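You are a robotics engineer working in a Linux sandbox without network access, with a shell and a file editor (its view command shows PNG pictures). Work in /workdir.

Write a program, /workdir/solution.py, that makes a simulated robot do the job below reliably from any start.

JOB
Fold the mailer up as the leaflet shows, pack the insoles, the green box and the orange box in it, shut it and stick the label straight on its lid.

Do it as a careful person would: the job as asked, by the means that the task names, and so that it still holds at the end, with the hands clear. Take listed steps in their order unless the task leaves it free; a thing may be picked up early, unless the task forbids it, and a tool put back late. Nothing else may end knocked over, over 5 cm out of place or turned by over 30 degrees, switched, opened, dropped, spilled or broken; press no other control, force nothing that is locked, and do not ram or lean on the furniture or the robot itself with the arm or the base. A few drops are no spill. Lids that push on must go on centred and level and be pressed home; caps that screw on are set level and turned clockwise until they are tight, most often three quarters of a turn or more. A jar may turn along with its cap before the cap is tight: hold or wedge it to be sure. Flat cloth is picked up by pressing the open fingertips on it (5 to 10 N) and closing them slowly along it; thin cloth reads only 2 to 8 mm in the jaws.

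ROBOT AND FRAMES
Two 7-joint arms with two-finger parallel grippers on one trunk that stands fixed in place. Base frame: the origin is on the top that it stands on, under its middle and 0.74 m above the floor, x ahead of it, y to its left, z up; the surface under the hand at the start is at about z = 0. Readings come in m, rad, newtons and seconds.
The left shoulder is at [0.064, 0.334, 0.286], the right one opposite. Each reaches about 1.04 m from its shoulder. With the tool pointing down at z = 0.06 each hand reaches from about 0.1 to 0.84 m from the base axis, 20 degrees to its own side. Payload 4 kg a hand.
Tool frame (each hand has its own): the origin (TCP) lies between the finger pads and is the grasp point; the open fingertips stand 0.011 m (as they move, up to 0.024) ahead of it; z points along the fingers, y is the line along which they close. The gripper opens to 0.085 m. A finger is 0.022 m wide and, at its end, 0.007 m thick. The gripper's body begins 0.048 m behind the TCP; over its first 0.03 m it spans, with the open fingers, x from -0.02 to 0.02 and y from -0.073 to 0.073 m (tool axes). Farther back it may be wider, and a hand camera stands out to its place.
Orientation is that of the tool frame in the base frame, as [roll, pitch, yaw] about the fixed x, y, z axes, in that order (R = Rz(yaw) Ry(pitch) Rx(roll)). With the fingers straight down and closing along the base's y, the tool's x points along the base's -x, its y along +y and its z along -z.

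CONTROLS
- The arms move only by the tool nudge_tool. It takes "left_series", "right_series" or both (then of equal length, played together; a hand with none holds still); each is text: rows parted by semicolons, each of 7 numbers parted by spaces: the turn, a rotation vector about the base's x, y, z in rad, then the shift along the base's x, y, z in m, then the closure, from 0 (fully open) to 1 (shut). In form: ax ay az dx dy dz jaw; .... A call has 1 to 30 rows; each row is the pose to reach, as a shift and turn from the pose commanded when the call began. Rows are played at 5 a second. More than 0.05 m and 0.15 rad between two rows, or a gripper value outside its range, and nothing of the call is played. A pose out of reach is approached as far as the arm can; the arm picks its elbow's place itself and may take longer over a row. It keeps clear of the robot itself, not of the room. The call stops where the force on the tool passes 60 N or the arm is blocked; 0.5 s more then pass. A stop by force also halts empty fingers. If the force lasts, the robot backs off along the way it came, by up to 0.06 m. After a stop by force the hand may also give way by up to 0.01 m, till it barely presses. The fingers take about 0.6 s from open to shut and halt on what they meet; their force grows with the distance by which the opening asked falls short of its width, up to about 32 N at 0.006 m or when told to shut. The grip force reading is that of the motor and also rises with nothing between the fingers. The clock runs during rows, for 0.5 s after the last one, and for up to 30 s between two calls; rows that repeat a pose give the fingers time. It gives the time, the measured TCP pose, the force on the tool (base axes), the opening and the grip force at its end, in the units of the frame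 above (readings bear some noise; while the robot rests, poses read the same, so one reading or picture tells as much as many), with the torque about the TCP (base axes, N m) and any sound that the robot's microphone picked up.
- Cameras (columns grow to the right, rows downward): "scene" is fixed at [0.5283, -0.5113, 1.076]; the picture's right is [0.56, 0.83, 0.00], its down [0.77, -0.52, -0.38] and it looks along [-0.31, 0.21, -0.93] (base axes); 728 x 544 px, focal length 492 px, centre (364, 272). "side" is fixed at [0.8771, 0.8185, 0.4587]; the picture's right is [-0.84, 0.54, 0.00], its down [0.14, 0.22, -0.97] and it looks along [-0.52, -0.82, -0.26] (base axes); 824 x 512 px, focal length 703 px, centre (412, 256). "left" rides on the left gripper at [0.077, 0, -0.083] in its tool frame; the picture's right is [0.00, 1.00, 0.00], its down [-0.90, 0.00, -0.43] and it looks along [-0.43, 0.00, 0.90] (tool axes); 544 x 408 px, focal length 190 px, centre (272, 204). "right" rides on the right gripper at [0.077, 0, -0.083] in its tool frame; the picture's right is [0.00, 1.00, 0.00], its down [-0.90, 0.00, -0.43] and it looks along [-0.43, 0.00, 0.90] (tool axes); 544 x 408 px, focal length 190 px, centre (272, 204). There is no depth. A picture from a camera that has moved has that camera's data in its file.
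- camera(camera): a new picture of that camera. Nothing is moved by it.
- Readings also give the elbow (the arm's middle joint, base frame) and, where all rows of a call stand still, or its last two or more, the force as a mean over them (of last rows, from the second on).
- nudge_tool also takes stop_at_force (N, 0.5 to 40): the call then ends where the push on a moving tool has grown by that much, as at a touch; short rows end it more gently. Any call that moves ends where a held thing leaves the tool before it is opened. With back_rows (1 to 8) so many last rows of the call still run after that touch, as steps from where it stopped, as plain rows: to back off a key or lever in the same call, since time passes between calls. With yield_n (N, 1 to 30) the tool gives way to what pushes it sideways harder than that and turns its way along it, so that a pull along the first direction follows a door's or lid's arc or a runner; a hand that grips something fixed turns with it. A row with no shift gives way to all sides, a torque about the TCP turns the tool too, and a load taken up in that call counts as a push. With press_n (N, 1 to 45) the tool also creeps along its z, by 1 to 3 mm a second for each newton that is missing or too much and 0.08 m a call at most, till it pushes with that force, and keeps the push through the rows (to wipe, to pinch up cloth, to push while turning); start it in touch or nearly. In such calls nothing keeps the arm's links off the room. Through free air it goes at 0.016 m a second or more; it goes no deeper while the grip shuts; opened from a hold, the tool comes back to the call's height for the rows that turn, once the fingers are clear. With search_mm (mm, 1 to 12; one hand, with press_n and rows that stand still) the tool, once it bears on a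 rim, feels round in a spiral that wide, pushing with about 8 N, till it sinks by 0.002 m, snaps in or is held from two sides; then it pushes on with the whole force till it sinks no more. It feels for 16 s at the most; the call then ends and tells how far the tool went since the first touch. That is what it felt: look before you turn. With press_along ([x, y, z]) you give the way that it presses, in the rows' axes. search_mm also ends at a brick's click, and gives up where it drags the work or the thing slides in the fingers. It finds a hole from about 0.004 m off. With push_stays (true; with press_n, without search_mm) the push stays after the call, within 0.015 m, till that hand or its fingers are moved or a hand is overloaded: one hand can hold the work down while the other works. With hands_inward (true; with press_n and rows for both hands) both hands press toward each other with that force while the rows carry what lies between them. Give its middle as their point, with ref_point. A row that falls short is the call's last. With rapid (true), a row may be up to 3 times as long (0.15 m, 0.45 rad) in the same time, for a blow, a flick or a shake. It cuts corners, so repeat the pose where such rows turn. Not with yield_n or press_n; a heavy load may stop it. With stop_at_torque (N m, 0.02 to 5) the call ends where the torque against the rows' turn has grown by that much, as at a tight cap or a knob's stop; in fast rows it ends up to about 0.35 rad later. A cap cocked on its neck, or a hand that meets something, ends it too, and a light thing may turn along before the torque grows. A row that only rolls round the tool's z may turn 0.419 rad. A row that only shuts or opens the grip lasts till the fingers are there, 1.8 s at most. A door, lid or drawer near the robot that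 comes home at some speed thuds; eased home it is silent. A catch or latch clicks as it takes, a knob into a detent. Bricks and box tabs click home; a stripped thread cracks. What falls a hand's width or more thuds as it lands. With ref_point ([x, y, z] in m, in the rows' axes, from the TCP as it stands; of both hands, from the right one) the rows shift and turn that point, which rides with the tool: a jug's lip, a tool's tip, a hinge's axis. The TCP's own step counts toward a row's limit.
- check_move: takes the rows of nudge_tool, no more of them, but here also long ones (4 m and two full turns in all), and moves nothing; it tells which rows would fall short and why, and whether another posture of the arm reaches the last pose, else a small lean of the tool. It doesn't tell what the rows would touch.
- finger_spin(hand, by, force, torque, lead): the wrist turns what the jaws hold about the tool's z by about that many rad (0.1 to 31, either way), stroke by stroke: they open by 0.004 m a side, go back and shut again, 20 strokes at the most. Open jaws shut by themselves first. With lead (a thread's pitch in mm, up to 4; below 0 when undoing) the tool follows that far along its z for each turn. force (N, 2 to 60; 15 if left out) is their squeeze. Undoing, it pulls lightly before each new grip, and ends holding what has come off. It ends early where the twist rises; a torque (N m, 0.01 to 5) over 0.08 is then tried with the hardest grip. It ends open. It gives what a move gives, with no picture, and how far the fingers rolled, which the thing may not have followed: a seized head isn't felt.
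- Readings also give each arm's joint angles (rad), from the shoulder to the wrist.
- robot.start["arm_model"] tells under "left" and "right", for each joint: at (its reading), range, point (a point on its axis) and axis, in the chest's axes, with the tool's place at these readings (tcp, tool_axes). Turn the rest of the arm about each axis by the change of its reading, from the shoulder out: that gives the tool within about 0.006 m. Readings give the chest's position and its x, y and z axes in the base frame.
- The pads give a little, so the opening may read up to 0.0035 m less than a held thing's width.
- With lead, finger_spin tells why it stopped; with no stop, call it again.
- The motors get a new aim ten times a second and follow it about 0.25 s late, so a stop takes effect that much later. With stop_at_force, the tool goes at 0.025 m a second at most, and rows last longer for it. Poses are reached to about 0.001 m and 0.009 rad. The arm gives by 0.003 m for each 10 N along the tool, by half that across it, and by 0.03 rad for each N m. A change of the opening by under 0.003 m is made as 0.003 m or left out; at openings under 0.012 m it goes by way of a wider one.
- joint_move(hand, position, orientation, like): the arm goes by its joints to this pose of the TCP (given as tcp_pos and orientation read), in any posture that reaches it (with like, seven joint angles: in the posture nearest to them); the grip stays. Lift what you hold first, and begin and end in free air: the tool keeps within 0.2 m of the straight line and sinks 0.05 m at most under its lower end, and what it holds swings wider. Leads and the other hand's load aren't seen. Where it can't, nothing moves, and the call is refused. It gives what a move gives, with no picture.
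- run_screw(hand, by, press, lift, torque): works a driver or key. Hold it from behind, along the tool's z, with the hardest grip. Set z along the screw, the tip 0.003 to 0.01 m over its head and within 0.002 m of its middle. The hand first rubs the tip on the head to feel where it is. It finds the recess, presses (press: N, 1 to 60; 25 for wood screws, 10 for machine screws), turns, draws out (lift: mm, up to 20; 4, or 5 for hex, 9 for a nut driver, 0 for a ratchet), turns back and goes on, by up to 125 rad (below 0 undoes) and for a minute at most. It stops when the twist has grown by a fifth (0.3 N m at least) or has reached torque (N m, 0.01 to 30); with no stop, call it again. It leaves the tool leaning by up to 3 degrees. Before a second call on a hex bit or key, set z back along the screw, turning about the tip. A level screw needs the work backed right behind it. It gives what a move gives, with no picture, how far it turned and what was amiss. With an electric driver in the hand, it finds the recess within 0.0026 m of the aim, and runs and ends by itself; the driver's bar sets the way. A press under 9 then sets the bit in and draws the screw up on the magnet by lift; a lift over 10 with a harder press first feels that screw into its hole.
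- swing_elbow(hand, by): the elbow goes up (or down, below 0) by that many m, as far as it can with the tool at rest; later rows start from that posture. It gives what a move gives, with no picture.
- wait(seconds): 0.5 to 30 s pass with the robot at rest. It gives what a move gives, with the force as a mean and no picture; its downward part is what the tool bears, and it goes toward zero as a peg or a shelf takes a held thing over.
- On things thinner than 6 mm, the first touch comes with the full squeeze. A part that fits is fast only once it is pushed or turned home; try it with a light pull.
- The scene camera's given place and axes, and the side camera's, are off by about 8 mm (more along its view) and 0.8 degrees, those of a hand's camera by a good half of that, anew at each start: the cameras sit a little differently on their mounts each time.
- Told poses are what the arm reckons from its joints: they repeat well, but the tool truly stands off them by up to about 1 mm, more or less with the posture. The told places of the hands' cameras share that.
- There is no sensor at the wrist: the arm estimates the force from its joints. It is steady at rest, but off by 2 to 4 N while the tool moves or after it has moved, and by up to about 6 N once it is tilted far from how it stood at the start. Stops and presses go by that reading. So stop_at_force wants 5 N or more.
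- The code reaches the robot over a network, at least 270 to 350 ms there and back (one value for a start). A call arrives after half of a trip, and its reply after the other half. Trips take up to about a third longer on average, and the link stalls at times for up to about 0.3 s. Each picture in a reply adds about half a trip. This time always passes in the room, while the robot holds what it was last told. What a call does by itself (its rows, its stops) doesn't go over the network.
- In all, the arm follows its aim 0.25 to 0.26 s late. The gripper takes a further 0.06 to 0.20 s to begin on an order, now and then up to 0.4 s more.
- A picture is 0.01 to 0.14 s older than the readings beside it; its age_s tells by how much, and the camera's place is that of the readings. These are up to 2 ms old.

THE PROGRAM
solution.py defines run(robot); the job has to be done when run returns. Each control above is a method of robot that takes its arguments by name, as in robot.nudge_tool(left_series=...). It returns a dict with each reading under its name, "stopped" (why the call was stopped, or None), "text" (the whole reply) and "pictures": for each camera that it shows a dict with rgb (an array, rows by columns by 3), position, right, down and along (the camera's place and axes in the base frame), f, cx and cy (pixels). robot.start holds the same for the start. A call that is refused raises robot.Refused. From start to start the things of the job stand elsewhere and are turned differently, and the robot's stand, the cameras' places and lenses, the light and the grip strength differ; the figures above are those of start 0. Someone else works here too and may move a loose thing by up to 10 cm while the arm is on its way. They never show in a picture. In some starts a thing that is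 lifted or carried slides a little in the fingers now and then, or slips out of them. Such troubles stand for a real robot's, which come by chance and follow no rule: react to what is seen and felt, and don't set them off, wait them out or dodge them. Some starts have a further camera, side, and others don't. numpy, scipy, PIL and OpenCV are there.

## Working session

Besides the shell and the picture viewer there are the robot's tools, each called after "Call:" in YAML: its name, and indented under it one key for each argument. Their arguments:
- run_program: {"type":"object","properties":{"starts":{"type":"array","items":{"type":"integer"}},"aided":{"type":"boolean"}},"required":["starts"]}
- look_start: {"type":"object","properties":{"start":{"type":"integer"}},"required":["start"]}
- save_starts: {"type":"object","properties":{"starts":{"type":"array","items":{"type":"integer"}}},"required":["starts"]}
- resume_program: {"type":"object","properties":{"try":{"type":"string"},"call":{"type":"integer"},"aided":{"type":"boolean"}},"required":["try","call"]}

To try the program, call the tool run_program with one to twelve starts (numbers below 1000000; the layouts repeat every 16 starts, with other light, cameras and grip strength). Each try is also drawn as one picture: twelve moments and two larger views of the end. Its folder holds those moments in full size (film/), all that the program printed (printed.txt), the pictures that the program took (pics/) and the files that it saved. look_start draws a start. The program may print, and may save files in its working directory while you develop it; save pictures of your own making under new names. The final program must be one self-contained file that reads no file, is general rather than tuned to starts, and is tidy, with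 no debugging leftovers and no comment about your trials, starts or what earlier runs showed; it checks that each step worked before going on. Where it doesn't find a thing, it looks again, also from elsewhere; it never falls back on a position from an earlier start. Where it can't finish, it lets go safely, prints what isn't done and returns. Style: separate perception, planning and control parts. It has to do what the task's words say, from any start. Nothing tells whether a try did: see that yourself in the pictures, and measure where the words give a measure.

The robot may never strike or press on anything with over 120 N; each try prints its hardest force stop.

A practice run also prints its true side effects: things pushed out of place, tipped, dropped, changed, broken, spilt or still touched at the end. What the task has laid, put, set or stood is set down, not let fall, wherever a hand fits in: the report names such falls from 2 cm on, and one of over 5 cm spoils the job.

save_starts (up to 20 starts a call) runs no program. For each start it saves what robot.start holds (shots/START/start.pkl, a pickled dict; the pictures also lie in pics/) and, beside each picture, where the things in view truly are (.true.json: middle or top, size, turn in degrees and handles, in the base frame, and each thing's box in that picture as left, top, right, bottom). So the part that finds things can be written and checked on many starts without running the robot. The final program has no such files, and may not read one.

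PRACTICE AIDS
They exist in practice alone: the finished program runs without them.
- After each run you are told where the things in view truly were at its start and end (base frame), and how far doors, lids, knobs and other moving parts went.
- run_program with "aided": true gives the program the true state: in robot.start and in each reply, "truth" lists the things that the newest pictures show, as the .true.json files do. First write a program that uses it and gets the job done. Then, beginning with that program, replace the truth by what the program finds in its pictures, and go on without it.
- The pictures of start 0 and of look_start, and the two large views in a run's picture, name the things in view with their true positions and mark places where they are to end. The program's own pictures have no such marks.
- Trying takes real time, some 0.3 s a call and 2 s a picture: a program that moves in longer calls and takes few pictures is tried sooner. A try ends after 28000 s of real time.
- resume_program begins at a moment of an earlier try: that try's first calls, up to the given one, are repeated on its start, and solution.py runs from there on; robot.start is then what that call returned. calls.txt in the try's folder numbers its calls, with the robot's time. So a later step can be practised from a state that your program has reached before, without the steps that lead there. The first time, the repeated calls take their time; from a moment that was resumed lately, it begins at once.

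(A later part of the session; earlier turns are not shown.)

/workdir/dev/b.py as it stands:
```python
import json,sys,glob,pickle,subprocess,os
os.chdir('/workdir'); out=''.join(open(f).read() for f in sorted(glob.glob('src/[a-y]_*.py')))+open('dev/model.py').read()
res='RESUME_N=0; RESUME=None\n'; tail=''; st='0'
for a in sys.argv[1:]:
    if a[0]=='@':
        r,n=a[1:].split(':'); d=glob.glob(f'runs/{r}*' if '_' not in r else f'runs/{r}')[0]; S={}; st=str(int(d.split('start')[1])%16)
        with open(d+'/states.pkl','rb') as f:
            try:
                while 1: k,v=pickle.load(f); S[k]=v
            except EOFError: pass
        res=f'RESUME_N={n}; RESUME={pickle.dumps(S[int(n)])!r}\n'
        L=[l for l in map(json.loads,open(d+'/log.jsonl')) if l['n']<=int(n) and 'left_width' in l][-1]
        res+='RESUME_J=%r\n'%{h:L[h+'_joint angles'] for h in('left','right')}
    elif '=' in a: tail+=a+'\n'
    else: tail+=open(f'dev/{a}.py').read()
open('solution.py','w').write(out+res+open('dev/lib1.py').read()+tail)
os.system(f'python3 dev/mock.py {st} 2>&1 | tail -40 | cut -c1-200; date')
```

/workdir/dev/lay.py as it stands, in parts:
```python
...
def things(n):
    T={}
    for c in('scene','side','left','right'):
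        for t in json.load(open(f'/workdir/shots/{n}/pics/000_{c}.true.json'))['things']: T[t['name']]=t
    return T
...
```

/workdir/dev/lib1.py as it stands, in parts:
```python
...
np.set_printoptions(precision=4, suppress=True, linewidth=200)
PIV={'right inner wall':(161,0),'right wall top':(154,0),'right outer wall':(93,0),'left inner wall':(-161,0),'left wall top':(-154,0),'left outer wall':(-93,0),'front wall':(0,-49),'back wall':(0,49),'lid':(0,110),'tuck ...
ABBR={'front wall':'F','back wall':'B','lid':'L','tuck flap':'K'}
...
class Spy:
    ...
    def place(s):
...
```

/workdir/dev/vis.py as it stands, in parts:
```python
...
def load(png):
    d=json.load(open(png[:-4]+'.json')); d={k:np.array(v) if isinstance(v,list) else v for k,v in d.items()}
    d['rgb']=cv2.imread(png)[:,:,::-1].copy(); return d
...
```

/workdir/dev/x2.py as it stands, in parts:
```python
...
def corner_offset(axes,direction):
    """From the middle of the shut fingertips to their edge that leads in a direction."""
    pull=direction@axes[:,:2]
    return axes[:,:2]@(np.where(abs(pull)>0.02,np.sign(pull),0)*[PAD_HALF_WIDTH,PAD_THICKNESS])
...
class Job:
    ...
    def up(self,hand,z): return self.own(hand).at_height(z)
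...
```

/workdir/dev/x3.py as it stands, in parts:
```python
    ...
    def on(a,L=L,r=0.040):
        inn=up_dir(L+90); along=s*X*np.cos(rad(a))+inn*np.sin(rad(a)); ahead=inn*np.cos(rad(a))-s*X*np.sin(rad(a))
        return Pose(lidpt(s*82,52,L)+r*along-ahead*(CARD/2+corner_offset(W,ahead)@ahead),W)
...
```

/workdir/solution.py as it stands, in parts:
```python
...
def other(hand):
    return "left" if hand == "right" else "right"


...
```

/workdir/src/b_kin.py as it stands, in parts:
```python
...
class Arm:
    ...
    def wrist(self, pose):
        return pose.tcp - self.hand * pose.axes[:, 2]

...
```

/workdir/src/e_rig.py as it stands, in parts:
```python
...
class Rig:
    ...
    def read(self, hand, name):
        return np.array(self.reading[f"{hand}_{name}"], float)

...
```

View /workdir/v/a.png

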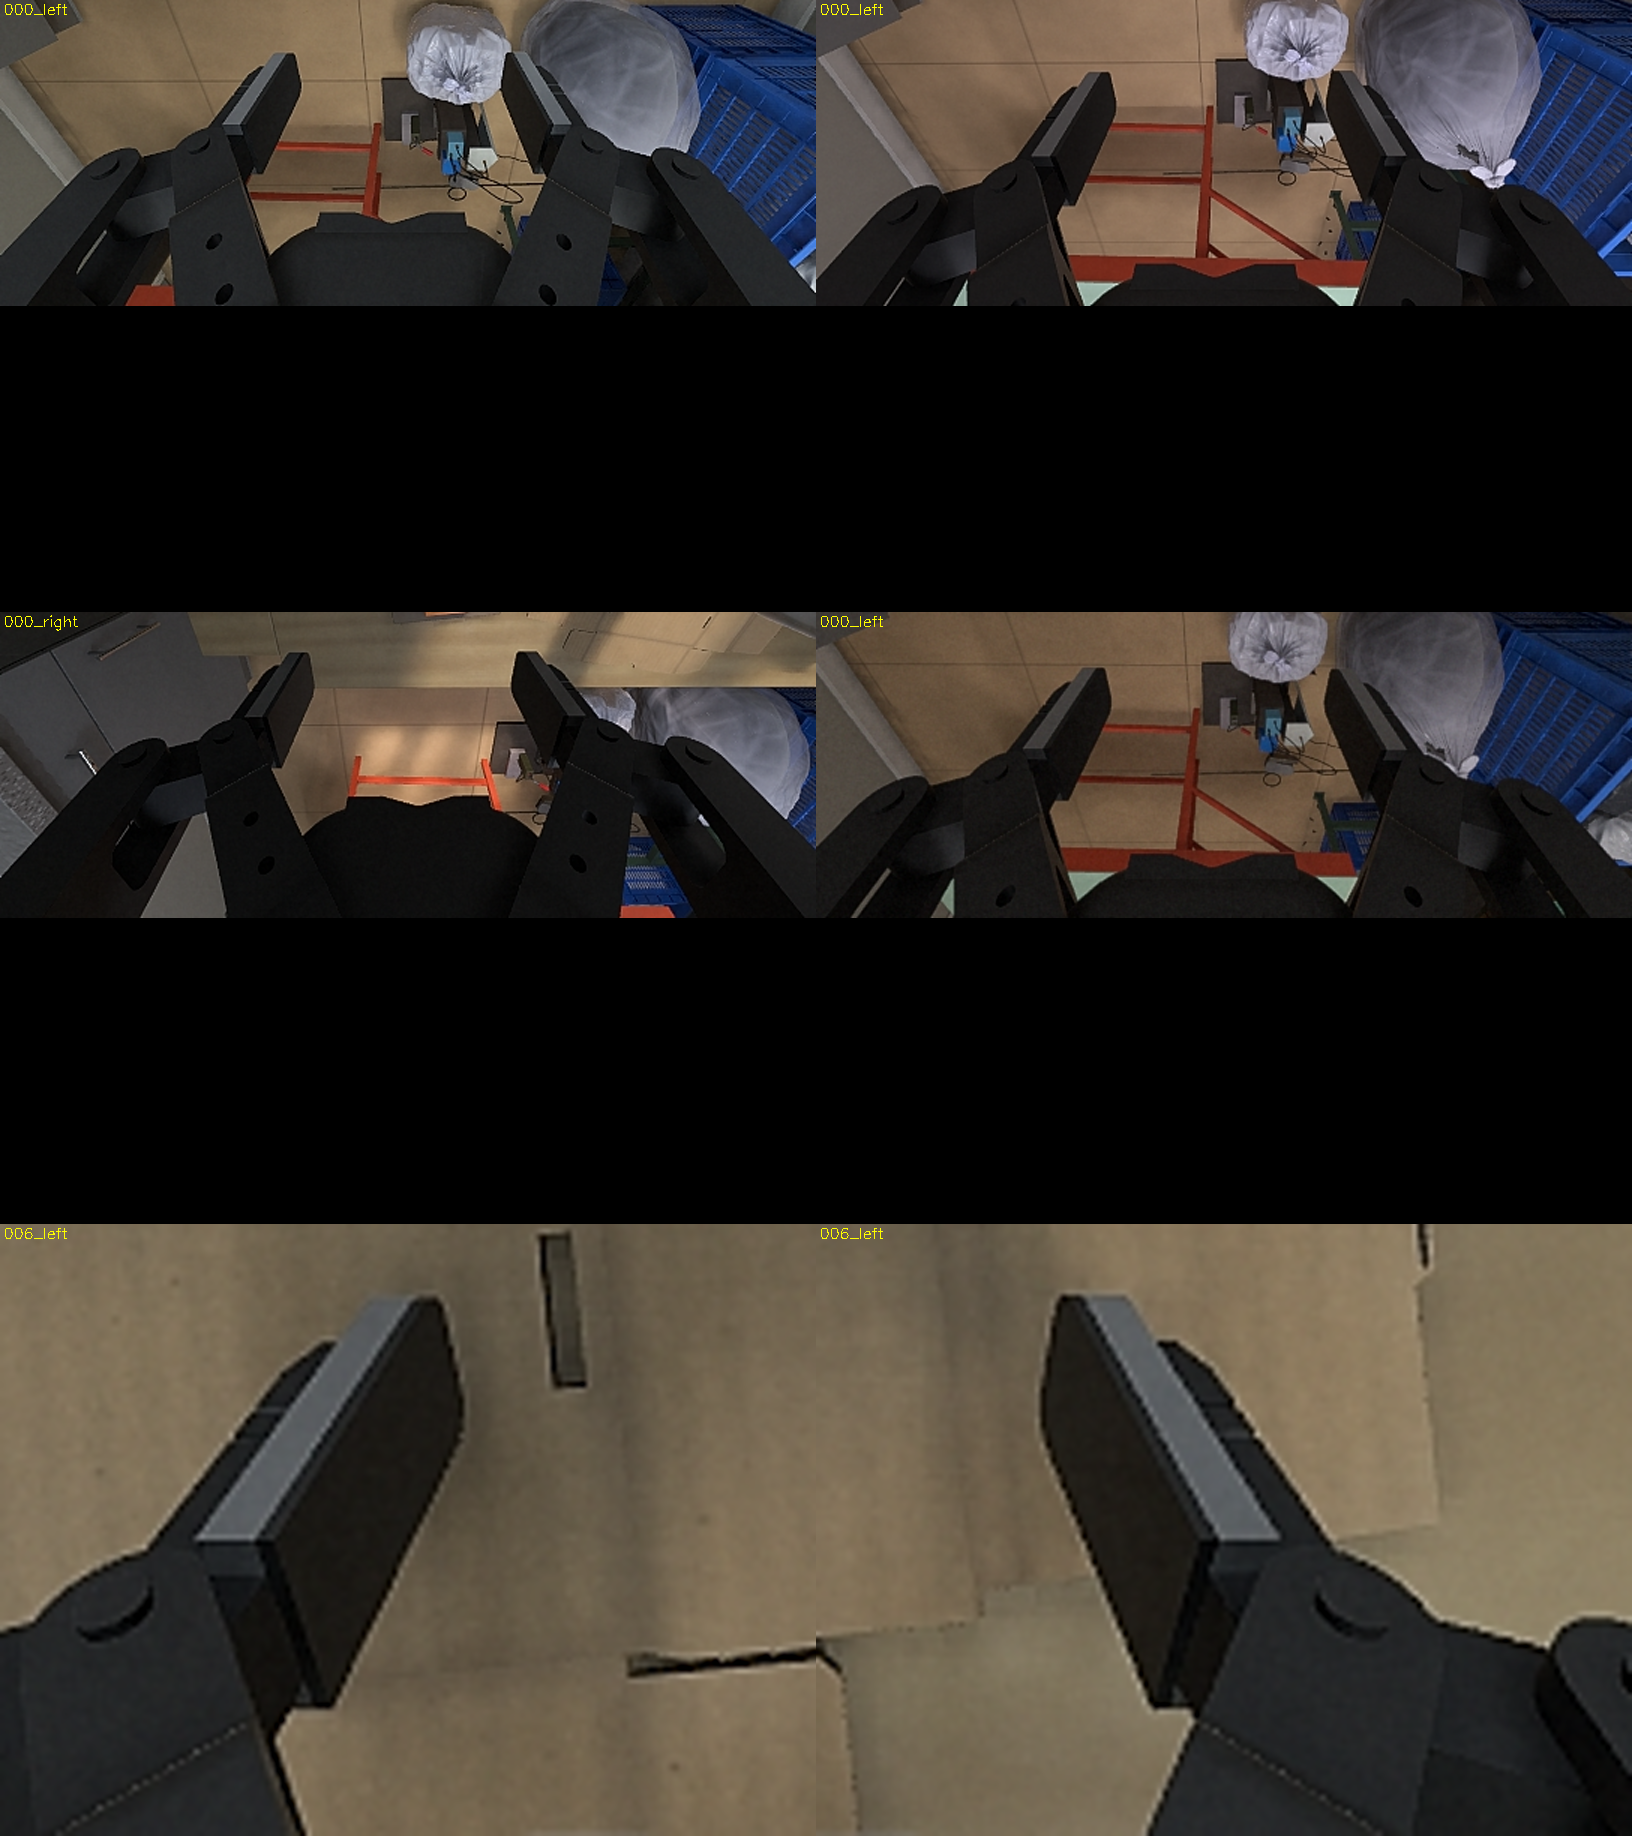

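```bash
cd /workdir && df -h . | tail -1 && mkdir -p old && cp -r src old/src1 && cp dev/b.py old/ && cat > src/a_geom.py <<'E'
"""Folds the mailer, packs the goods in it, shuts it and sticks the label on its lid.

The parts: geometry, models of the things, perception, planning, control.
Lengths are in metres and angles in radians, except in mm(), at(), leaning() and the fold angles,
which take millimetres and degrees.
"""
import itertools
import re
from collections import namedtuple
from types import SimpleNamespace

import cv2
import numpy as np
from scipy import ndimage, optimize
from scipy.spatial.transform import Rotation

# ======================================================================================================
# Geometry
# ======================================================================================================

HANDS = ("left", "right")
HAND_AT = {1: "left", -1: "right"}
X, Y, Z = np.eye(3)
rad, deg = np.radians, np.degrees


class Trouble(Exception):
    """A step did not work."""


def vec(*values):
    return np.array(values, float)


def mm(*values):
    return vec(*values) / 1000


def norm(v):
    return np.linalg.norm(v, axis=-1)


def unit(v):
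    return v / np.maximum(norm(v), 1e-12)[..., None]


def wrap(angle, period=2 * np.pi):
    return (angle + period / 2) % period - period / 2


def swung(start, toward, degrees):
    """A direction turned from one unit vector toward another that is square to it."""
    return start * np.cos(rad(degrees)) + toward * np.sin(rad(degrees))


def turn(axis, angle):
    """The matrix of a turn about a unit axis."""
    x, y, z = axis
    k = np.array([[0, -z, y], [z, 0, -x], [-y, x, 0]])
    return np.eye(3) + np.sin(angle) * k + (1 - np.cos(angle)) * k @ k


def turn_by(vector):
    return turn(unit(vector), norm(vector))


def turn_between(start, end):
    return Rotation.from_matrix(end @ start.T).as_rotvec()


class Place:
    """Where a thing lies on the bench: its middle and its turn about the vertical."""

    def __init__(self, x, y, yaw):
        self.origin = vec(x, y, 0)
        self.yaw = wrap(yaw)
        self.axes = turn(Z, yaw)

    def to_base(self, points):
        return points @ self.axes.T + self.origin

    def to_own(self, points):
        return (points - self.origin) @ self.axes

    def moved(self, x, y, yaw):
        """The place after a shift along its own axes and a turn."""
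        return Place(*self.to_base(vec(x, y, 0))[:2], self.yaw + yaw)

    def distance(self, other):
        """About how far the points of a hand-sized thing lie apart at the two places."""
        return norm(self.origin - other.origin) + 0.1 * abs(wrap(self.yaw - other.yaw))

    def carry(self, poses):
        """Poses that are given in the thing's own frame, in the base frame; numbers among them stay."""
        return [Pose(self.to_base(p.tip), self.axes @ p.axes, p.gap) if isinstance(p, Pose) else p for p in poses]

    def own_pose(self, pose):
        return Pose(self.to_own(pose.tip), self.axes.T @ pose.axes, pose.gap)


def finger_reach(gap):
    """How far the fingertips stand ahead of the TCP: they swing on links."""
    return np.sqrt(0.0575 ** 2 - (max(gap, 0) / 2 - 0.0057) ** 2) - 0.0332


class Pose:
    """A hand: the point between its fingertips, its tool axes (columns) and its opening."""

    def __init__(self, tip, axes, gap=0.0):
        self.tip, self.axes, self.gap = tip, axes, gap

    @classmethod
    def from_tcp(cls, tcp, axes, gap):
        return cls(tcp + axes[:, 2] * finger_reach(gap), axes, gap)

    @property
    def tcp(self):
        return self.tip - self.axes[:, 2] * finger_reach(self.gap)

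    def shifted(self, by):
        return Pose(self.tip + by, self.axes, self.gap)

    def backed(self, distance):
        return self.shifted(-distance * self.axes[:, 2])

    def at_height(self, z):
        return self.shifted((z - self.tip[2]) * Z)

    def opened(self, gap):
        """Another opening, with the fingertips kept at their depth."""
        return Pose(self.tip, self.axes, gap)

    def squeezing(self):
        """Told to shut on something as wide as the opening, so that the hand stays where it is."""
        return Pose.from_tcp(self.tcp, self.axes, 0)

    def turned(self, rotation, pivot):
        return Pose(pivot + rotation @ (self.tip - pivot), rotation @ self.axes, self.gap)

    def toward(self, end, share):
        swing = turn_by(share * turn_between(self.axes, end.axes))
        return Pose(self.tip + share * (end.tip - self.tip), swing @ self.axes,
                    self.gap + share * (end.gap - self.gap))


def at(x, y, z, axes, gap=0):
    return Pose(mm(x, y, z), axes, gap / 1000)


def pointing(fingers, camera):
    """Tool axes with the fingers along a direction and the camera on the given side."""
    z = unit(fingers)
    x = unit(camera - z * (camera @ z))
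    return np.column_stack([x, np.cross(z, x), z])


def leaning(toward_x, toward_y, camera=-Y):
    """Tool axes with the fingers down and the wrist leaning by so many degrees toward x and y."""
    return pointing(-vec(np.tan(rad(toward_x)), np.tan(rad(toward_y)), 1), camera)
E
cat > src/b_model.py <<'E'


# ======================================================================================================
# Models of the things
# ======================================================================================================

FULL_GAP = 0.085
PAD = mm(11, 7.5)  # half the width of a fingertip, and its thickness
CARD = 0.003
RIM = 0.0635  # the height of the folded mailer

# The mailer's own frame: the origin lies under the middle of its floor, y points to the lid, x to side 1.
# A panel hangs on its parent by a crease; hinge is that crease's point nearest to the origin.
# cuts runs along the panel's cut edges. All in mm on the flat blank.
Panel = namedtuple("Panel", "parent hinge cuts")


def both_sides(*half):
    return [(-x, y) for x, y in half[::-1]] + list(half)


def both_ends(*half):
    return [(x, -y) for x, y in half] + list(half[::-1])


def mailer_panels():
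    panels = {
        "floor": Panel(None, (0, 0), both_sides((93, -49), (93, 49))),
        "front": Panel("floor", (0, -49), both_sides((90, -109), (90, -49))),
        "back": Panel("floor", (0, 49), both_sides((90, 110), (90, 49))),
        "lid": Panel("back", (0, 110), both_sides((81, 205), (81, 110))),
        "tuck": Panel("lid", (0, 205), both_sides((57, 259), (71, 253), (77, 239), (77, 205))),
    }
    ear = [(90, 52), (130, 52), (134, 56), (134, 91), (109, 106), (90, 107)]
    for side in (1, -1):
        for name, parent, hinge, cuts in (
                ("front ear", "front", 90, [(x, -y) for x, y in ear]),
                ("back ear", "back", 90, ear),
                ("wing", "lid", 82, [(82, 112), (100, 119), (118, 131), (133, 151), (133, 180), (82, 197)]),
                ("outer", "floor", 93, both_ends((93, 50), (154, 50))),
                ("top", ("outer", side), 154, both_ends((154, 45.5), (161, 45.5))),
                ("inner", ("top", side), 161, both_ends((161, 45.5), (219, 43)))):
            panels[name, side] = Panel(parent, (side * hinge, 0), [(side * x, y) for x, y in cuts])
    return panels


PANELS = mailer_panels()


def folded(folds):
    """For each panel its turn and shift from the flat blank, with the creases bent by the given degrees."""
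    frames = {None: (np.eye(3), np.zeros(3))}
    for name, panel in PANELS.items():
        axes, shift = frames[panel.parent]
        pivot = mm(*panel.hinge, 0) + CARD / 2 * Z
        bent = axes @ turn(unit(np.cross(pivot, Z)), rad(folds.get(name, 0)))
        frames[name] = bent, shift + (axes - bent) @ pivot
    return frames


def panel_corners(folds):
    """For each panel its corners, halfway through the card, in the mailer's frame."""
    frames = folded(folds)
    return {name: np.array([mm(x, y, 0) + CARD / 2 * Z for x, y in panel.cuts]) @ frames[name][0].T + frames[name][1]
            for name, panel in PANELS.items()}


# grip: where along its length the thing is taken; free: the opening that lets it go.
Goods = namedtuple("Goods", "name length width grip free")
GOODS = (Goods("insoles", 0.139, 0.050, -0.018, 0.051),
         Goods("green box", 0.075, 0.054, 0.0, 0.059),
         Goods("orange box", 0.070, 0.046, 0.0, 0.052))
GOODS_HEIGHT = 0.016
BOARD = 0.009

# The label's own frame: x along its length, y toward its feeder.
LABEL = mm(100, 66)
FEEDER_HEIGHT = 0.0755


def hand_balls(pose):
    """Balls (x, y, z, radius) that together cover a hand and its wrist."""
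    half = 1000 * pose.gap / 2
    balls = [(0, side * y, -back, radius) for side in (1, -1)
             for y, back, radius in ((half + 2, 10, 12), (half + 8, 30, 15), (half + 12, 52, 23), (45, 88, 26))]
    balls += [(0, 0, -back, 46) for back in (110, 150, 200, 250, 300, 335)]
    balls += [(-30, 0, -130, 28), (75, 0, -128, 30), (55, 0, -185, 45)]
    balls = np.array(balls) / 1000
    return np.column_stack([balls[:, :3] @ pose.axes.T + pose.tip, balls[:, 3]])
E
rm src/b_kin.py src/e_rig.py
cat > src/k_kin.py <<'E'


# ======================================================================================================
# Planning: the arms and the room
# ======================================================================================================

ROW_TIME = 0.2
ROW_TURN = 0.145
TOP_SPEED = 0.245
WRIST_RANGE = (0.25, 0.71)  # from the shoulder

# A hand and the poses that it goes through; a number among them sets the speed from there on.
Way = namedtuple("Way", "hand poses")


def rows_along(start, poses, speed):
    """One pose a row, from a start through the given poses."""
    rows = []
    for goal in poses:
        if not isinstance(goal, Pose):
            speed = goal
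            continue
        length = max(norm(goal.tcp - start.tcp), norm(goal.tip - start.tip))
        count = max(length / (speed * ROW_TIME), norm(turn_between(start.axes, goal.axes)) / ROW_TURN)
        count = max(1, int(np.ceil(count - 1e-6)))
        rows += [start.toward(goal, (k + 1) / count) for k in range(count)]
        start = goal
    return rows


class Arm:
    """The kinematics of one arm, from the model that the robot gives."""

    def __init__(self, model, chest):
        frame, shift, points, axes = np.eye(3), chest, [], []
        for point, axis, angle in zip(np.array(model["point"]), unit(np.array(model["axis"])), model["at"]):
            points.append(frame @ point + shift)
            axes.append(frame @ axis)
            frame = frame @ turn(axis, -angle)
            shift = points[-1] - frame @ point
        # With all joints at zero, as reckoned above, the arm points straight up.
        heights = [point[2] for point in (*points[1::2], frame @ model["tcp"] + shift)]
        self.shoulder = vec(*points[0][:2], heights[0])
        self.upper, self.lower, self.hand = np.diff(heights)
        self.signs = np.sign(np.sum(axes, axis=1))
        self.tool = frame @ np.transpose(model["tool_axes"])

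    def reach(self, pose):
        """From the shoulder to the wrist."""
        return pose.tcp - self.hand * pose.axes[:, 2] - self.shoulder

    def posture(self, pose, swivel):
        """The joint angles for a pose, with the elbow swung from its highest place forward by an angle."""
        reach = self.reach(pose)
        line, length = unit(reach), norm(reach)
        along = (self.upper ** 2 - self.lower ** 2 + length ** 2) / (2 * length)
        across = max((turn(line, angle) @ unit(Z - line * line[2]) for angle in (swivel, -swivel)), key=X.dot)
        elbow = along * line + np.sqrt(max(self.upper ** 2 - along ** 2, 0)) * across
        frame, angles = np.eye(3), []
        for link in (elbow, reach - elbow, pose.axes[:, 2]):
            x, y, z = frame.T @ link
            angles += [np.arctan2(y, x), np.arctan2(np.hypot(x, y), z)]
            frame = frame @ turn(Z, angles[-2]) @ turn(Y, angles[-1])
        rest = frame.T @ pose.axes @ self.tool.T
        return vec(*angles, np.arctan2(rest[1, 0], rest[0, 0])) * self.signs

    def roll(self, pose):
        """How far the camera is turned from facing away from the shoulder; the wrist cannot pass half a turn."""
        reach = self.reach(pose)
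        upright = Rotation.align_vectors([-Z], [pose.axes[:, 2]])[0].apply(pose.axes[:, 0])
        return wrap(np.arctan2(upright[1], upright[0]) - np.arctan2(reach[1], reach[0]))

    def free_way(self, start, end):
        """Rows through free air that roll the wrist the possible way round and keep it off the shoulder."""
        middle = start.toward(end, 0.5)
        if abs(wrap(self.roll(middle) - (self.roll(start) + self.roll(end)) / 2)) > np.pi / 2:
            middle = Pose(middle.tip, middle.axes @ turn(Z, np.pi), middle.gap)
        rows = rows_along(start, [middle, end], 0.85 * TOP_SPEED)
        for k, pose in enumerate(rows[:-1]):
            reach = self.reach(pose)
            outward = reach * [1, 1, 0]
            needed = np.sqrt(max((WRIST_RANGE[0] + 0.01) ** 2 - reach[2] ** 2, 0.18 ** 2))
            rows[k] = pose.shifted(unit(outward) * max(0, needed - norm(outward)))
        return rows_along(start, rows, TOP_SPEED)


class Block(namedtuple("Block", "place half height rounding")):
    """Something that stands on the bench: an upright box, grown all round by its rounding."""

    def distance(self, points):
        outside = np.abs(self.place.to_own(points)) - [*self.half, self.height]
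        return norm(np.maximum(outside, 0)) + np.minimum(outside.max(axis=-1), 0) - self.rounding


def feeder_block(label):
    return Block(label.moved(0, 0.0375, 0), mm(60, 70.5), FEEDER_HEIGHT, 0)


def mailer_block(mailer):
    return Block(mailer, mm(95, 53), RIM, 0)


def board_block(goods, place):
    """The part of the board around one of the goods."""
    return Block(place, (0.09, goods.width / 2 + 0.03), BOARD, 0)


class Room:
    """Rates plans by the arms' reach and by how clear the hands and the card keep of what stands about."""

    MARGIN = 0.012

    def __init__(self, arms):
        self.arms = arms
        trunk = Place(0, 0, 0)
        self.robot = [Block(Place(*arm.shoulder[:2], 0), (0, 0), arm.shoulder[2], 0.046) for arm in arms.values()]
        self.robot += [Block(trunk, (0, 0), 1, 0.02), Block(trunk, (0.03, 0), 0.07, 0.04)]
        self.things = {}
        self.bench_front = np.inf

    def sweep(self, plan):
        """What a plan takes up, in its own frame: balls, each hand's wrist places, and the points pressed on."""
        poses = {hand: [pose for way in vars(plan).values() if isinstance(way, Way) and way.hand == hand
                        for pose in way.poses if isinstance(pose, Pose)] for hand in HANDS}
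        balls = [hand_balls(pose) for hand in HANDS for pose in poses[hand]]
        for folds in getattr(plan, "shapes", []):
            for corners in panel_corners(folds).values():
                rim = np.linspace(corners, np.roll(corners, 1, axis=0), 4, endpoint=False).reshape(-1, 3)
                balls.append(np.column_stack([rim, np.zeros(len(rim))]))
        balls = np.vstack(balls)
        balls = balls[np.unique(np.round(balls / 0.006), axis=0, return_index=True)[1]]
        wrists = {arm: np.reshape([arm.reach(pose) + arm.shoulder for pose in poses[hand]], (-1, 3))
                  for hand, arm in self.arms.items()}
        return balls, wrists, np.reshape(getattr(plan, "bearing", []), (-1, 3))

    def lack(self, sweep, place, but=()):
        """By how much, in all, a plan at a place falls short of reach, of clearance and of bench to bear on."""
        balls, wrists, bearing = sweep
        centres = place.to_base(balls[:, :3])
        blocks = self.robot + [block for name, block in self.things.items() if name not in but]
        spare = [block.distance(centres) - balls[:, 3] for block in blocks]
        for arm, points in wrists.items():
            reach = norm(place.to_base(points) - arm.shoulder)
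            spare += [reach - WRIST_RANGE[0] + self.MARGIN / 2, WRIST_RANGE[1] - reach]
        spare.append(self.bench_front + self.MARGIN - place.to_base(bearing)[:, 0])
        return norm([self.MARGIN - values.min(initial=self.MARGIN) for values in spare])

    def best_plan(self, plans, place, but=()):
        """The first of some plans that fits at a place, else the one that fits best."""
        return min(plans, key=lambda plan: self.lack(self.sweep(plan), place, but))

    def best_place(self, plans, handy):
        """Where the mailer should lie for some plans: as near to a handy place as there is room."""
        sweeps = [self.sweep(plan) for plan in plans]

        def cost(place):
            return 30 * sum(self.lack(sweep, place) for sweep in sweeps) + place.distance(handy)

        best = handy
        for step, count in ((0.03, 3), (0.012, 2), (0.004, 2)):
            steps = step * np.arange(-count, count + 1)
            best = min((best.moved(x, y, 4 * yaw) for x, y, yaw in itertools.product(steps, repeat=3)), key=cost)
        return best
E
cat > src/m_plans.py <<'E'


# ======================================================================================================
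# Planning: the strokes, in the mailer's own frame
# ======================================================================================================
# A plan holds named ways, the shapes that the card goes through, and the points that bear on the bench.
# A crease keeps about 0.6 of its farthest bend, so each one is bent well past where it is to stay.

WALLS_UP = {"front": 85, "back": 85, "tuck": 22}
TRAY = {**WALLS_UP, **{(name, side): 90 for name in ("front ear", "back ear", "outer", "top", "inner")
                       for side in (1, -1)}}


def leading_corner(axes, direction):
    """From the middle of the shut fingertips to their edge that leads in a direction."""
    pull = direction @ axes[:, :2]
    return axes[:, :2] @ (np.where(abs(pull) > 0.02, np.sign(pull), 0) * PAD)


def pushing(hinge, out, radius, angle, axes):
    """Shut fingertips behind a panel that rises from the bench, touching it at a radius from its crease."""
    ahead, along = swung(out, Z, angle + 90), np.cross(out, Z)
    corner = leading_corner(axes, ahead)
    return Pose(hinge + radius * swung(out, Z, angle) - ahead * CARD / 2 - corner + along * (along @ corner), axes)


def sweeping(hinge, out, inward, radius, angle, axes):
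    """Shut fingers beside a flap that swings from out toward inward, at a radius from its crease."""
    ahead = swung(out, inward, angle + 90)
    standoff = CARD / 2 + leading_corner(axes, ahead) @ ahead
    return Pose(hinge + radius * swung(out, inward, angle) - ahead * standoff, axes)


def plan_lift(side, hinge, out, length, axes, press):
    """Raises a flat panel by its edge: a fingertip pushes the edge toward the crease and carries it up by
    friction, while the other hand presses the blank on the bench."""
    worker, holder = HAND_AT[side], HAND_AT[-side]
    foot = hinge + out * (leading_corner(axes, out) @ out) + Z * (leading_corner(axes, Z) @ Z - 0.001)

    def edge(beyond, angle=0):
        return Pose(foot + (length + beyond) * swung(out, Z, angle), axes)

    above = edge(0.008).shifted(0.03 * Z)
    arc = [edge(-0.0075, angle) for angle in range(0, 61, 5)]
    return SimpleNamespace(
        worker_comes=Way(worker, [above.at_height(0.12), above]),
        holder_comes=Way(holder, [press.at_height(0.12), press.at_height(0.03)]),
        hold=Way(holder, [press]),
        lift=Way(worker, [above, edge(0.006).shifted(0.008 * Z), 0.03, edge(0.004), arc[0], 0.45 * length, *arc]),
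        leave=Way(worker, [0.12, edge(0.023, 60)]),
        radial=swung(out, Z, 60), bearing=[press.tip - 0.01 * Y])


def plan_front(side, x, lean):
    """Folds the front wall up."""
    plan = plan_lift(side, mm(-side * x, -49, 0), -Y, 0.060, leaning(0, -lean),
                     at(-side * (x - 2), 28, 3, leaning(-side * 35, 0)))
    worker, x = HAND_AT[side], side * (47 - x)
    low, high = leaning(0, -20), leaning(side * 5, -35)

    def wall(angle, radius):
        return pushing(mm(x, -49, 1.5), -Y, radius / 1000, angle, high)

    plan.bend = Way(worker, [0.2, at(x, -135, 45, low), at(x, -130, 8, low), 0.08, at(x, -110, 10, low),
                             at(x, -95, 22, low), wall(60, 45), wall(90, 45), wall(115, 50), wall(128, 54),
                             wall(135, 54)])
    plan.crease = Way(worker, [wall(135, 54).shifted(mm(0, 2, -14))])
    plan.relax = Way(worker, [wall(120, 50), wall(90, 50), wall(70, 50), 0.2, at(x + side * 35, -130, 100, high),
                              at(side * 200, -140, 130, leaning(side * 10, -20))])
    return plan


def plan_drag(side, lean):
    """Pinches the standing front wall from above, to slide the mailer about."""
    grip = at(side * 40, -55, 38, leaning(side * lean, -7, -side * X), 40)
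    return SimpleNamespace(
        comes=Way(HAND_AT[side], [grip.at_height(0.11)]),
        other_waits=Way(HAND_AT[-side], [at(-side * 220, -130, 120, leaning(-side * 10, -20))]),
        grip=Way(HAND_AT[side], [grip.at_height(0.09), 0.15, grip, grip.opened(0.02), *[grip.opened(0)] * 2]),
        release=Way(HAND_AT[side], [grip, grip, grip, 0.2, grip.at_height(0.11)]))


def plan_tuck_lift():
    """Raises the tuck flap a little, so that a finger gets under the lid."""
    plan = plan_lift(1, mm(0, 205, 0), Y, 0.054, leaning(0, 0), at(0, 140, 3, leaning(0, -35)))
    plan.ready = Way("left", [at(30, 120, 120, leaning(0, 0))])
    plan.shapes = [{"front": 85}]
    return plan


def plan_back():
    """Folds the back wall up, by a finger that starts under the tuck flap and ends on the wall itself."""
    axes, press = leaning(0, 0), at(-182, -10, 3, leaning(-22, -15))

    def flap(angle):
        radius = np.interp(angle, [1.5, 5.5, 16, 30, 45, 60, 140], [204, 202.5, 200, 197.5, 195, 194, 197])
        return Pose(mm(-30, 60, 0) + radius / 1000 * swung(Y, Z, angle), axes)

    def wall(angle, radius):
        return pushing(mm(-30, 49, 1.5), Y, radius / 1000, angle, axes)

    return SimpleNamespace(
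        worker_comes=Way("left", [at(-30, 262, 60, axes)]),
        holder_comes=Way("right", [at(-60, 0, 40, leaning(-10, -20)), press.at_height(0.03)]),
        hold=Way("right", [press]),
        bend=Way("left", [at(-30, 272, 45, axes), at(-30, 272, 6, axes), 0.05, flap(1.5), flap(5.5), 0.1,
                          *map(flap, (16, 30, 45, 60, 75, 90, 105, 120, 132, 143)),
                          0.15, wall(132, 160), wall(132, 54), wall(135, 54)]),
        crease=Way("left", [wall(135, 54).shifted(mm(0, -2, -15))]),
        relax=Way("left", [wall(132, 54), 0.2, wall(130, 160), *map(flap, (125, 110, 95, 85)), at(0, 100, 240, axes),
                           at(100, -100, 250, axes), at(220, -100, 150, axes)]),
        shapes=[{"front": 85, "back": angle} for angle in (0, 30, 60)], bearing=[press.tip - 0.01 * Y])


def plan_side_lift(side):
    """Raises the end of a side's inner wall a little, so that a finger gets under that side."""
    press = at(side * 118, -5, 3, leaning(-side * 35, -12))
    plan = plan_lift(side, mm(side * 161, 0, 0), side * X, 0.061, leaning(0, -10 if side < 0 else 0), press)
    plan.holder_comes = Way(HAND_AT[-side], [press.at_height(0.09).shifted(mm(-side * 100, -30, 0)),
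                                             press.at_height(0.03)])
    plan.shapes = [open_side(side)]
    return plan


def open_side(side):
    """The card's shape before a side is folded; side 1 comes first."""
    return {name: angle for name, angle in TRAY.items() if name in WALLS_UP or (side < 0 and name[1] > 0)}


def plan_clamp(side):
    """Holds the mailer, and its front wall upright, by a deep pinch, while the other hand works at a side."""
    hand, grip = HAND_AT[-side], at(-side * 45, -49, 4, leaning(-side * 25, 0, side * X), 34)
    loose = grip.at_height(0.008).opened(0.03)
    return SimpleNamespace(
        comes=Way(hand, [grip.at_height(0.1)]),
        grip=Way(hand, [grip.at_height(0.09), 0.15, grip.at_height(0.03), grip.at_height(0.02).opened(0.013),
                        0.04, grip.opened(0.013), *[grip.opened(0)] * 2]),
        release=Way(hand, [loose, loose, loose, 0.2, loose.at_height(0.1)]))


def plan_ear(side, end):
    """Swings the ear of the back wall (end 1) or of the front wall (end -1) inward."""
    hand = HAND_AT[side]
    lean, low, farthest = (-24, 14, 162) if end > 0 else (0, 20, 168)
    way = [at(side * 127, end * y, 30, leaning(side * 45, lean)) for y in (86, 24)]
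    for angle in (50, 75, 100, 120, farthest - 12, farthest):
        hinge = mm(side * 90, end * 49, np.interp(angle, [25, 90], [30, low]))
        axes = leaning(side * np.interp(angle, [25, 75], [45, 31]), lean)
        way.append(sweeping(hinge, side * X, -end * Y, 0.031, angle, axes))
    return SimpleNamespace(
        comes=Way(hand, [way[0].shifted(mm(side * 35, 0, 20))]),
        bend=Way(hand, way + way[-1:] * 10),
        relax=Way(hand, [0.15, *way[-2:-5:-1], at(side * 125, end * 15, 28, way[3].axes),
                         at(side * 155, 0, 55, way[2].axes)]))


def plan_roll(side):
    """Raises a side's outer wall and rolls its inner wall over the ears, till the tab clicks into the floor."""
    hand, behind = HAND_AT[side], leaning(side * 20, -18)

    def inner_finger(x, z, lean, gap=0):
        axes = leaning(side * lean, -10)
        outward = axes[:, 1] * np.sign(side * axes[0, 1])
        return Pose(mm(side * x, -3, z) + outward * gap / 2000, axes, gap / 1000)

    def under(*stations):
        return [inner_finger(*vec(96, -1) + radius * swung(X, Y, angle)[:2], 35) for angle, radius in stations]

    def straddle(gap, *stations):
        return [inner_finger(*station, gap) for station in stations]

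    return SimpleNamespace(
        looks=Way(hand, [at(side * 140, -10, 95, leaning(side * 22, -10), 85)]),
        goes_behind=Way(hand, [at(side * 165, 10, 122, behind), at(side * 160, 100, 122, behind),
                               at(side * 120, 100, 122, behind)]),
        right_back=Way(hand, [at(side * 120, 85, 122, behind), 0.04, *[at(side * 120, 56, 122, behind)] * 2,
                              at(side * 120, 70, 122, behind), 0.15, at(side * 165, 75, 122, behind),
                              at(side * 170, 10, 115, behind)]),
        comes=Way(hand, straddle(0, (243, 60, 35), (238, 8, 35))),
        raise_wall=Way(hand, [0.09, *under((3, 116), (11, 111), (26, 109), (45, 108), (62, 108), (78, 108)),
                              0.15, *under((60, 108), (40, 106), (30, 98), *[(32, 79)] * 3),
                              0.08, *under((50, 78), (70, 78), (85, 78), (96, 78))]),
        curl=Way(hand, [0.03, inner_finger(100, 80, 35), *straddle(
            22, *[(100, 80, 35)] * 5, (88, 75.5, 35), (81.5, 74, 33), (75.7, 68.8, 25), (73, 60.7, 12),
            (73, 51, 3), (73, 45, -2), (75, 40, -14))]),
        pinch=Way(hand, [0.03, *straddle(0, *[(87, 39, -14)] * 3)]),
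        rock_out=Way(hand, [0.03, *straddle(0, (87, 39, -11), (87, 39.5, -8), (87.5, 40, -5), (88, 40, -2),
                                            (89, 40.5, 1), (89, 41, 4))]),
        rock_in=Way(hand, [0.03, *straddle(0, (89.5, 41, 0), (90, 40, -4), (91, 39, -8), (92, 38, -12),
                                           (92.5, 37, -16))]),
        release=Way(hand, [*[inner_finger(92.5, 37, -16).opened(0.04)] * 3,
                           at(side * 89.5, -3, 122, leaning(0, -10), 40)]),
        shapes=[open_side(side)], bearing=[mm(side * 90, -15, 0)])


def up_lid(angle):
    """The direction from the lid's crease along a lid that is bent forward by an angle from upright."""
    return swung(Z, -Y, angle)


def on_lid(x, radius, angle, inside=0):
    """A point of the lid, or so many mm off its inner face."""
    return mm(x, 49, 62.5) + (radius * up_lid(angle) + inside * up_lid(angle + 90)) / 1000


def plan_open_lid():
    """Bends the lid back, out of the way of the hand that packs."""
    axes = leaning(-20, -40)
    way = [Pose(on_lid(-65, 80, angle, 9), axes) for angle in (0, -20, -40, -62)]
    return SimpleNamespace(
        comes=Way("right", [Pose(on_lid(-65, 80, 0, 30), axes)]),
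        bend=Way("right", [0.12, *way, *way[-1:] * 10, *way[-2::-1], Pose(on_lid(-90, 100, 0, 40), axes)]))


def plan_packing():
    """The room that packing takes over the mailer."""
    return SimpleNamespace(
        lower=Way("right", [at(x, 0, z, leaning(0, 0, X), 60) for x in (-20, 20) for z in (35, 100)]),
        shapes=[{**TRAY, "lid": -25}], bearing=[mm(0, -25, 0)])


def plan_wall_grip(side):
    """Holds the tray by a side wall."""
    hand, grip = HAND_AT[side], at(side * 89.5, -14, 40, leaning(0, -35), 36)
    return SimpleNamespace(
        comes=Way(hand, [grip.shifted(mm(0, -30, 60))]),
        grip=Way(hand, [grip.shifted(0.035 * Z), grip, grip.opened(0.02), *[grip.opened(0)] * 2]),
        release=Way(hand, [grip, grip, grip, grip.shifted(mm(0, -10, 45))]))


def plan_tuck(lid=-22, tuck=21):
    """Creases the tuck flap: pinches its end and rolls the wrist."""
    def flap(lid, tuck, gap=0, x=-55):
        along = up_lid(lid + tuck)
        return Pose(on_lid(x, 95, lid) + 0.041 * along, pointing(X, -along), gap / 1000)

    return SimpleNamespace(
        comes=Way("right", [flap(lid, tuck, 70, -170).shifted(mm(0, -120, 0)), flap(lid, tuck, 70, -150)]),
        grip=Way("right", [0.15, flap(lid, tuck, 70), *[flap(lid, tuck)] * 2]),
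        bend=Way("right", [flap(-20, 30), flap(-12, 50), flap(-5, 70), *[flap(0, a) for a in (90, 110, 125, 138)]]),
        relax=Way("right", [flap(0, 120), flap(0, 100), flap(0, 82)]),
        release=Way("right", [*[flap(0, 82, 30)] * 3, 0.2, flap(0, 82, 30, -165)]),
        shapes=[{**TRAY, "lid": -25}], bearing=[mm(0, -25, 0)])


def plan_wing(side, lid=-8):
    """Swings one of the lid's wings inward."""
    hand, axes = HAND_AT[side], pointing(vec(-side, 0.45, -0.25), -Y)

    def beside(x, inside):
        return Pose(on_lid(side * x, 52, lid, inside), axes)

    def wing(angle, give=0):
        return sweeping(on_lid(side * 82, 52, lid + give), side * X, up_lid(lid + give + 90), 0.040, angle, axes)

    return SimpleNamespace(
        comes=Way(hand, [beside(175, 30)]),
        bend=Way(hand, [0.2, beside(160, -35), 0.1, beside(120, -35), wing(0), wing(30, 5), wing(60, 5), wing(90),
                        wing(120), wing(145, -4), wing(160, -6), wing(172, -4)]),
        relax=Way(hand, [0.15, wing(150), wing(120), wing(90), beside(160, 60)]),
        shapes=[TRAY], bearing=[mm(0, -25, 0)])


def plan_shut():
    """Shuts the lid with one finger on it, while the other bends the tuck flap in behind the front wall."""
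    press = at(-99, -10, 61, leaning(-21, -12, -X))

    def straddle(lid, tuck, on_flap, radius=None, loose=0):
        back = on_lid(25, radius or 95 - on_flap, lid, -1.5)
        front = on_lid(25, 95, lid) + (on_flap * up_lid(lid + tuck) - 1.5 * up_lid(lid + tuck + 90)) / 1000
        across = unit(back - front)
        front = front - across * loose / 1000
        return Pose((back + front) / 2, pointing(np.cross(across, X), -X), norm(back - front))

    def top(lid):
        return Pose(on_lid(25, 72, lid, -1.5) - 0.025 * Y, leaning(0, 0, -X), 0.05)

    first = straddle(35, 75, 42, 65)
    return SimpleNamespace(
        holder_comes=Way("right", [press.shifted(mm(-40, -30, 50)), press.shifted(0.025 * Z)]),
        hold=Way("right", [press]),
        worker_comes=Way("left", [at(150, -50, 200, leaning(30, -25), 85)]),
        ready=Way("left", [at(60, 40, 215, first.axes, 85)]),
        catch=Way("left", [0.2, *[at(25, 50, z, first.axes, 85) for z in (200, 175)], 0.1,
                           at(25, 30, 140, first.axes, 85), at(25, 10, 132, first.axes, 85),
                           straddle(35, 75, 42, 65, loose=20)]),
        guide=Way("left", [0.04, first, straddle(38, 90, 40, 65), straddle(42, 103, 36, 65), straddle(45, 112, 32, 65),
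                           *[straddle(lid, 113, 30) for lid in (52, 58, 63)], straddle(70, 110, 28),
                           *[straddle(70, 110, 28, loose=25)] * 3]),
        press_home=Way("left", [0.04, *map(top, (76, 84, 90, 92))]),
        leave=Way("left", [top(90).shifted(0.07 * Z).opened(FULL_GAP)]),
        shapes=[TRAY], bearing=[mm(-90, -10, 0)])


def plan_peel(side):
    """Takes the label by a free corner and peels it off lengthwise; in the label's frame."""
    grip = at(side * 38, -21, 79, pointing(swung(Y, -Z, 22), -side * X))

    def peeled(angle, up_to):
        return grip.turned(turn(Y, -side * rad(angle)), vec(side * up_to / 1000, 0, FEEDER_HEIGHT))

    ajar = grip.opened(0.03)
    way = [peeled(*station) for station in ((15, 20), (30, 17), (40, 10), (45, 0), (45, -17), (45, -35), (45, -60))]
    return SimpleNamespace(
        side=side,
        ready=Way("left", [at(side * 30, -20, 160, leaning(0, -30, -side * X), 85)]),
        comes=Way("left", [ajar.backed(0.05).shifted(0.03 * Z)]),
        grip=Way("left", [ajar.backed(0.025), 0.05, ajar, grip.opened(0.015), grip, grip]),
        peel=Way("left", [0.025, *way, 0.1, way[-1].shifted(0.03 * Z)]))


def plan_stick(side):
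    """Lays the label on the lid, far edge first; the other hand pins it down and then dabs it all over."""
    axes = leaning(-15, -8)

    def held(slope, lift=0):
        return Pose(mm(side * 38, 33, 63 + lift) - 0.054 * swung(Y, -Z, slope), pointing(swung(Y, -Z, 25), -side * X))

    def dab(x, y):
        return [0.1, at(x, y, 78, axes), 0.03, *[at(x, y, 63.5, axes)] * 2]

    laid = held(11.5)
    loose = laid.shifted(0.005 * swung(Z, Y, 25)).opened(0.01)
    return SimpleNamespace(
        comes=Way("left", [held(25, 60).shifted(mm(60, -30, 0)), held(25, 25)]),
        other_looks=Way("right", [at(-70, 35, 130, axes, 85)]),
        lay=Way("left", [held(25, 15), 0.02, held(25), held(18), laid]),
        pin=Way("right", [at(-30, 22, 110, axes), *dab(-15, 20)]),
        release=Way("left", [*[loose] * 5, 0.02, loose.shifted(-0.025 * Y), 0.1, loose.shifted(mm(60, -70, 40))]),
        dab=Way("right", [at(-15, 20, 78, axes)] + [pose for y in (22, 0, -22) for x in (-30, 5, 40)
                                                    for pose in (*dab(x, y), 0.1, at(x, y, 78, axes))]),
        inspect=Way("right", [at(-15, 45, 135, axes, 85)]))


def choose_places(room):
    """Where the mailer is to lie for each stage. The handy places are where the arms' joints are most at ease."""
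    def folding(side):
        return [plan_clamp(side), plan_ear(side, 1), plan_ear(side, -1), plan_roll(side)]

    stages = {
        "back": ((0.28, -0.16, 90), [plan_tuck_lift(), plan_back(), plan_side_lift(1), plan_clamp(1)]),
        ("roll", 1): ((0.28, -0.16, 90), folding(1)),
        ("lift", -1): ((0.255, -0.12, 103), [plan_clamp(1), plan_side_lift(-1), plan_clamp(-1)]),
        ("roll", -1): ((0.255, -0.12, 103), [*folding(-1), plan_open_lid()]),
        "pack": ((0.255, -0.17, 90), [plan_clamp(-1), plan_packing(), plan_wall_grip(1)]),
        ("wing", -1): ((0.255, -0.15, 112), [plan_wall_grip(1), plan_tuck(), plan_wing(-1)]),
        ("wing", 1): ((0.255, -0.18, 88), [plan_wall_grip(1), plan_wall_grip(-1), plan_wing(1)]),
        "shut": ((0.25, -0.15, 108), [plan_wall_grip(-1), plan_shut(), plan_stick(1)]),
    }
    places = {name: room.best_place(plans, Place(x, y, rad(yaw))) for name, ((x, y, yaw), plans) in stages.items()}
    return {**places, ("lift", 1): places["back"]}
E
cat > dev/pl.py <<'E'
import glob,sys,time,pickle; sys.path.insert(0,'dev'); from lay import things
exec(''.join(open(f).read() for f in sorted(glob.glob('src/[a-n]_*.py'))))
f=lambda p:'%4.0f,%4.0f,%3.0f'%(p.origin[0]*1e3,p.origin[1]*1e3,deg(p.yaw))
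def room_of(n):
    s=pickle.load(open(f'shots/{n}/start.pkl','rb')); T=things(n); P=lambda k:Place(*T[k]['centre'][:2],rad(T[k]['yaw']))
    room=Room({h:Arm(s['arm_model'][h],vec(*s['chest position'])) for h in HANDS})
    room.things['feeder']=feeder_block(P('label'))
    for g in GOODS:
        if g.name in T: room.things[g.name]=board_block(g,P(g.name))
    room.bench_front=P('mailer').to_base(np.vstack(list(panel_corners({}).values())))[:,0].max()
    return room,P
if __name__=='__main__':
  for n in map(int,sys.argv[1:]):
    room,P=room_of(n); t=time.time(); bp=room.best_place; out=[]
    def spy(plans,handy):
        b=bp(plans,handy); L=[room.lack(room.sweep(p),b)*1e3 for p in plans]; out.append(f(b)+('!%d:%.0f'%(np.argmax(L),max(L)) if max(L)>1 else '')); return b
    room.best_place=spy; choose_places(room); print(n,'|'.join(out),'%.0fs'%(time.time()-t))
E
python3 dev/pl.py 0 1 2 5 6 7 9 12 14 15
```

```text
/dev/vda        252G  1.9G   80G   3% /
0  286,-160, 90| 297,-163, 80| 255,-120,103| 255,-120,103| 255,-170,104| 255,-150,112| 255,-180, 74| 250,-150,108 7s
1  268,-146, 90| 272,-164, 89| 255,-120, 99| 255,-120,102| 255,-170,103| 255,-150,112| 255,-180, 88| 250,-150,108 7s
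2  284,-158, 90| 280,-160, 90| 255,-120,103| 255,-120,103| 255,-170,104| 255,-150,112| 255,-180, 86| 250,-150,108 7s
5  282,-156, 90| 294,-158, 82| 255,-120,103| 255,-120,103| 255,-170,103| 255,-150,112| 255,-180, 74| 250,-150,108 6s
6  315,-157, 86| 354,-230,106| 255,-120,103| 255,-120,105| 255,-170,103| 255,-150,112| 255,-180, 88| 250,-150,108 7s
7  292,-168, 86| 292,-220, 82| 255,-122,104| 255,-122,104| 255,-170,103| 255,-150,112| 255,-180, 74| 250,-150,108 7s
9  286,-156, 85| 308,-165, 77| 255,-120,103| 255,-120,103| 255,-170,103| 255,-150,112| 255,-180, 67| 250,-150,108 6s
12  294,-164, 89| 300,-175, 81| 255,-120,103| 255,-120,103| 255,-170,103| 255,-150,112| 255,-180, 73| 250,-150,108 7s
14  282,-156, 90| 297,-163, 80| 255,-120,103| 255,-120,103| 255,-170,103| 255,-150,112| 255,-180, 74| 250,-150,108 7s
15  261,-142, 90!3:7| 258,-218, 90| 236,-116,103| 241,-122,103| 249,-142, 90| 252,-153,112| 249,-179, 88| 241,-147,107 7s
```

```bash
cd /workdir && cat > dev/pl2.py <<'E'
import sys; sys.path.insert(0,'dev'); from pl import *
for n in map(int,sys.argv[1:]):
    room,P=room_of(n); print('layout',n,room.bench_front.round(3))
    def spy(plans,place):
        out=[]
        for i,plan in enumerate(plans):
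            B=dict(zip(('colL','colR','pole','foot'),room.robot),**room.things)
            for k,w in vars(plan).items():
                if isinstance(w,Way):
                    ps=[p for p in place.carry(w.poses) if isinstance(p,Pose)]; b=np.array([hand_balls(p) for p in ps])
                    for name,bl in B.items():
                        d=bl.distance(b[...,:3])-b[...,3]
                        if d.min()<0.011: out.append(f'{i}.{k}:{name} {d.min()*1e3:.0f} {tuple(map(int,np.unravel_index(d.argmin(),d.shape)))}')
                    r=min(norm(room.arms[w.hand].reach(p)) for p in ps)
                    if r<0.256: out.append(f'{i}.{k}:reach {r:.3f}')
                    r=max(norm(room.arms[w.hand].reach(p)) for p in ps)
                    if r>0.698: out.append(f'{i}.{k}:reach {r:.3f}')
            for sh in getattr(plan,'shapes',[]):
                for k,c in panel_corners(sh).items():
                    for name,bl in B.items():
                        d=bl.distance(place.to_base(c)).min()
                        if d<0.011: out.append(f'{i}.{k}:{name} {d*1e3:.0f}')
        if out: print(' ',f(place),'; '.join(out))
        return place
    room.best_place=spy; choose_places(room)
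E
python3 dev/pl2.py 0 6 7 15
```

```text
layout 0 0.339
   280,-160, 90 0.('wing', -1):colR 8; 1.('wing', -1):colR 8; 2.lift:feeder 9 (2, 7)
   280,-160, 90 1.comes:feeder -17 (0, 7); 1.comes:reach 0.256; 3.comes:feeder 3 (1, 8); 3.raise_wall:feeder 9 (0, 8)
   255,-170, 90 1.lower:reach 0.252
   255,-180, 88 2.bend:feeder 9 (0, 7)
layout 6 0.35
   280,-160, 90 0.('wing', -1):colR 8; 1.('wing', -1):colR 8; 2.lift:feeder -12 (2, 7)
   280,-160, 90 1.comes:feeder -7 (0, 7); 1.comes:reach 0.256; 3.comes:feeder -24 (1, 8); 3.raise_wall:feeder -26 (1, 7)
   255,-170, 90 1.lower:reach 0.252
layout 7 0.32
   280,-160, 90 0.('wing', -1):colR 9; 1.('wing', -1):colR 9; 1.('back ear', 1):feeder 10
   280,-160, 90 1.comes:feeder -29 (0, 4); 1.comes:reach 0.256; 1.bend:feeder -28 (0, 6)
   255,-120,103 1.('wing', 1):feeder 10
   255,-120,103 3.('wing', 1):feeder 10
   255,-170, 90 1.lower:reach 0.252
   255,-180, 88 2.bend:feeder -16 (0, 7)
layout 15 0.277
   280,-160, 90 0.('wing', -1):colR 8; 1.('wing', -1):colR 8
   255,-170, 90 1.lower:reach 0.252
```

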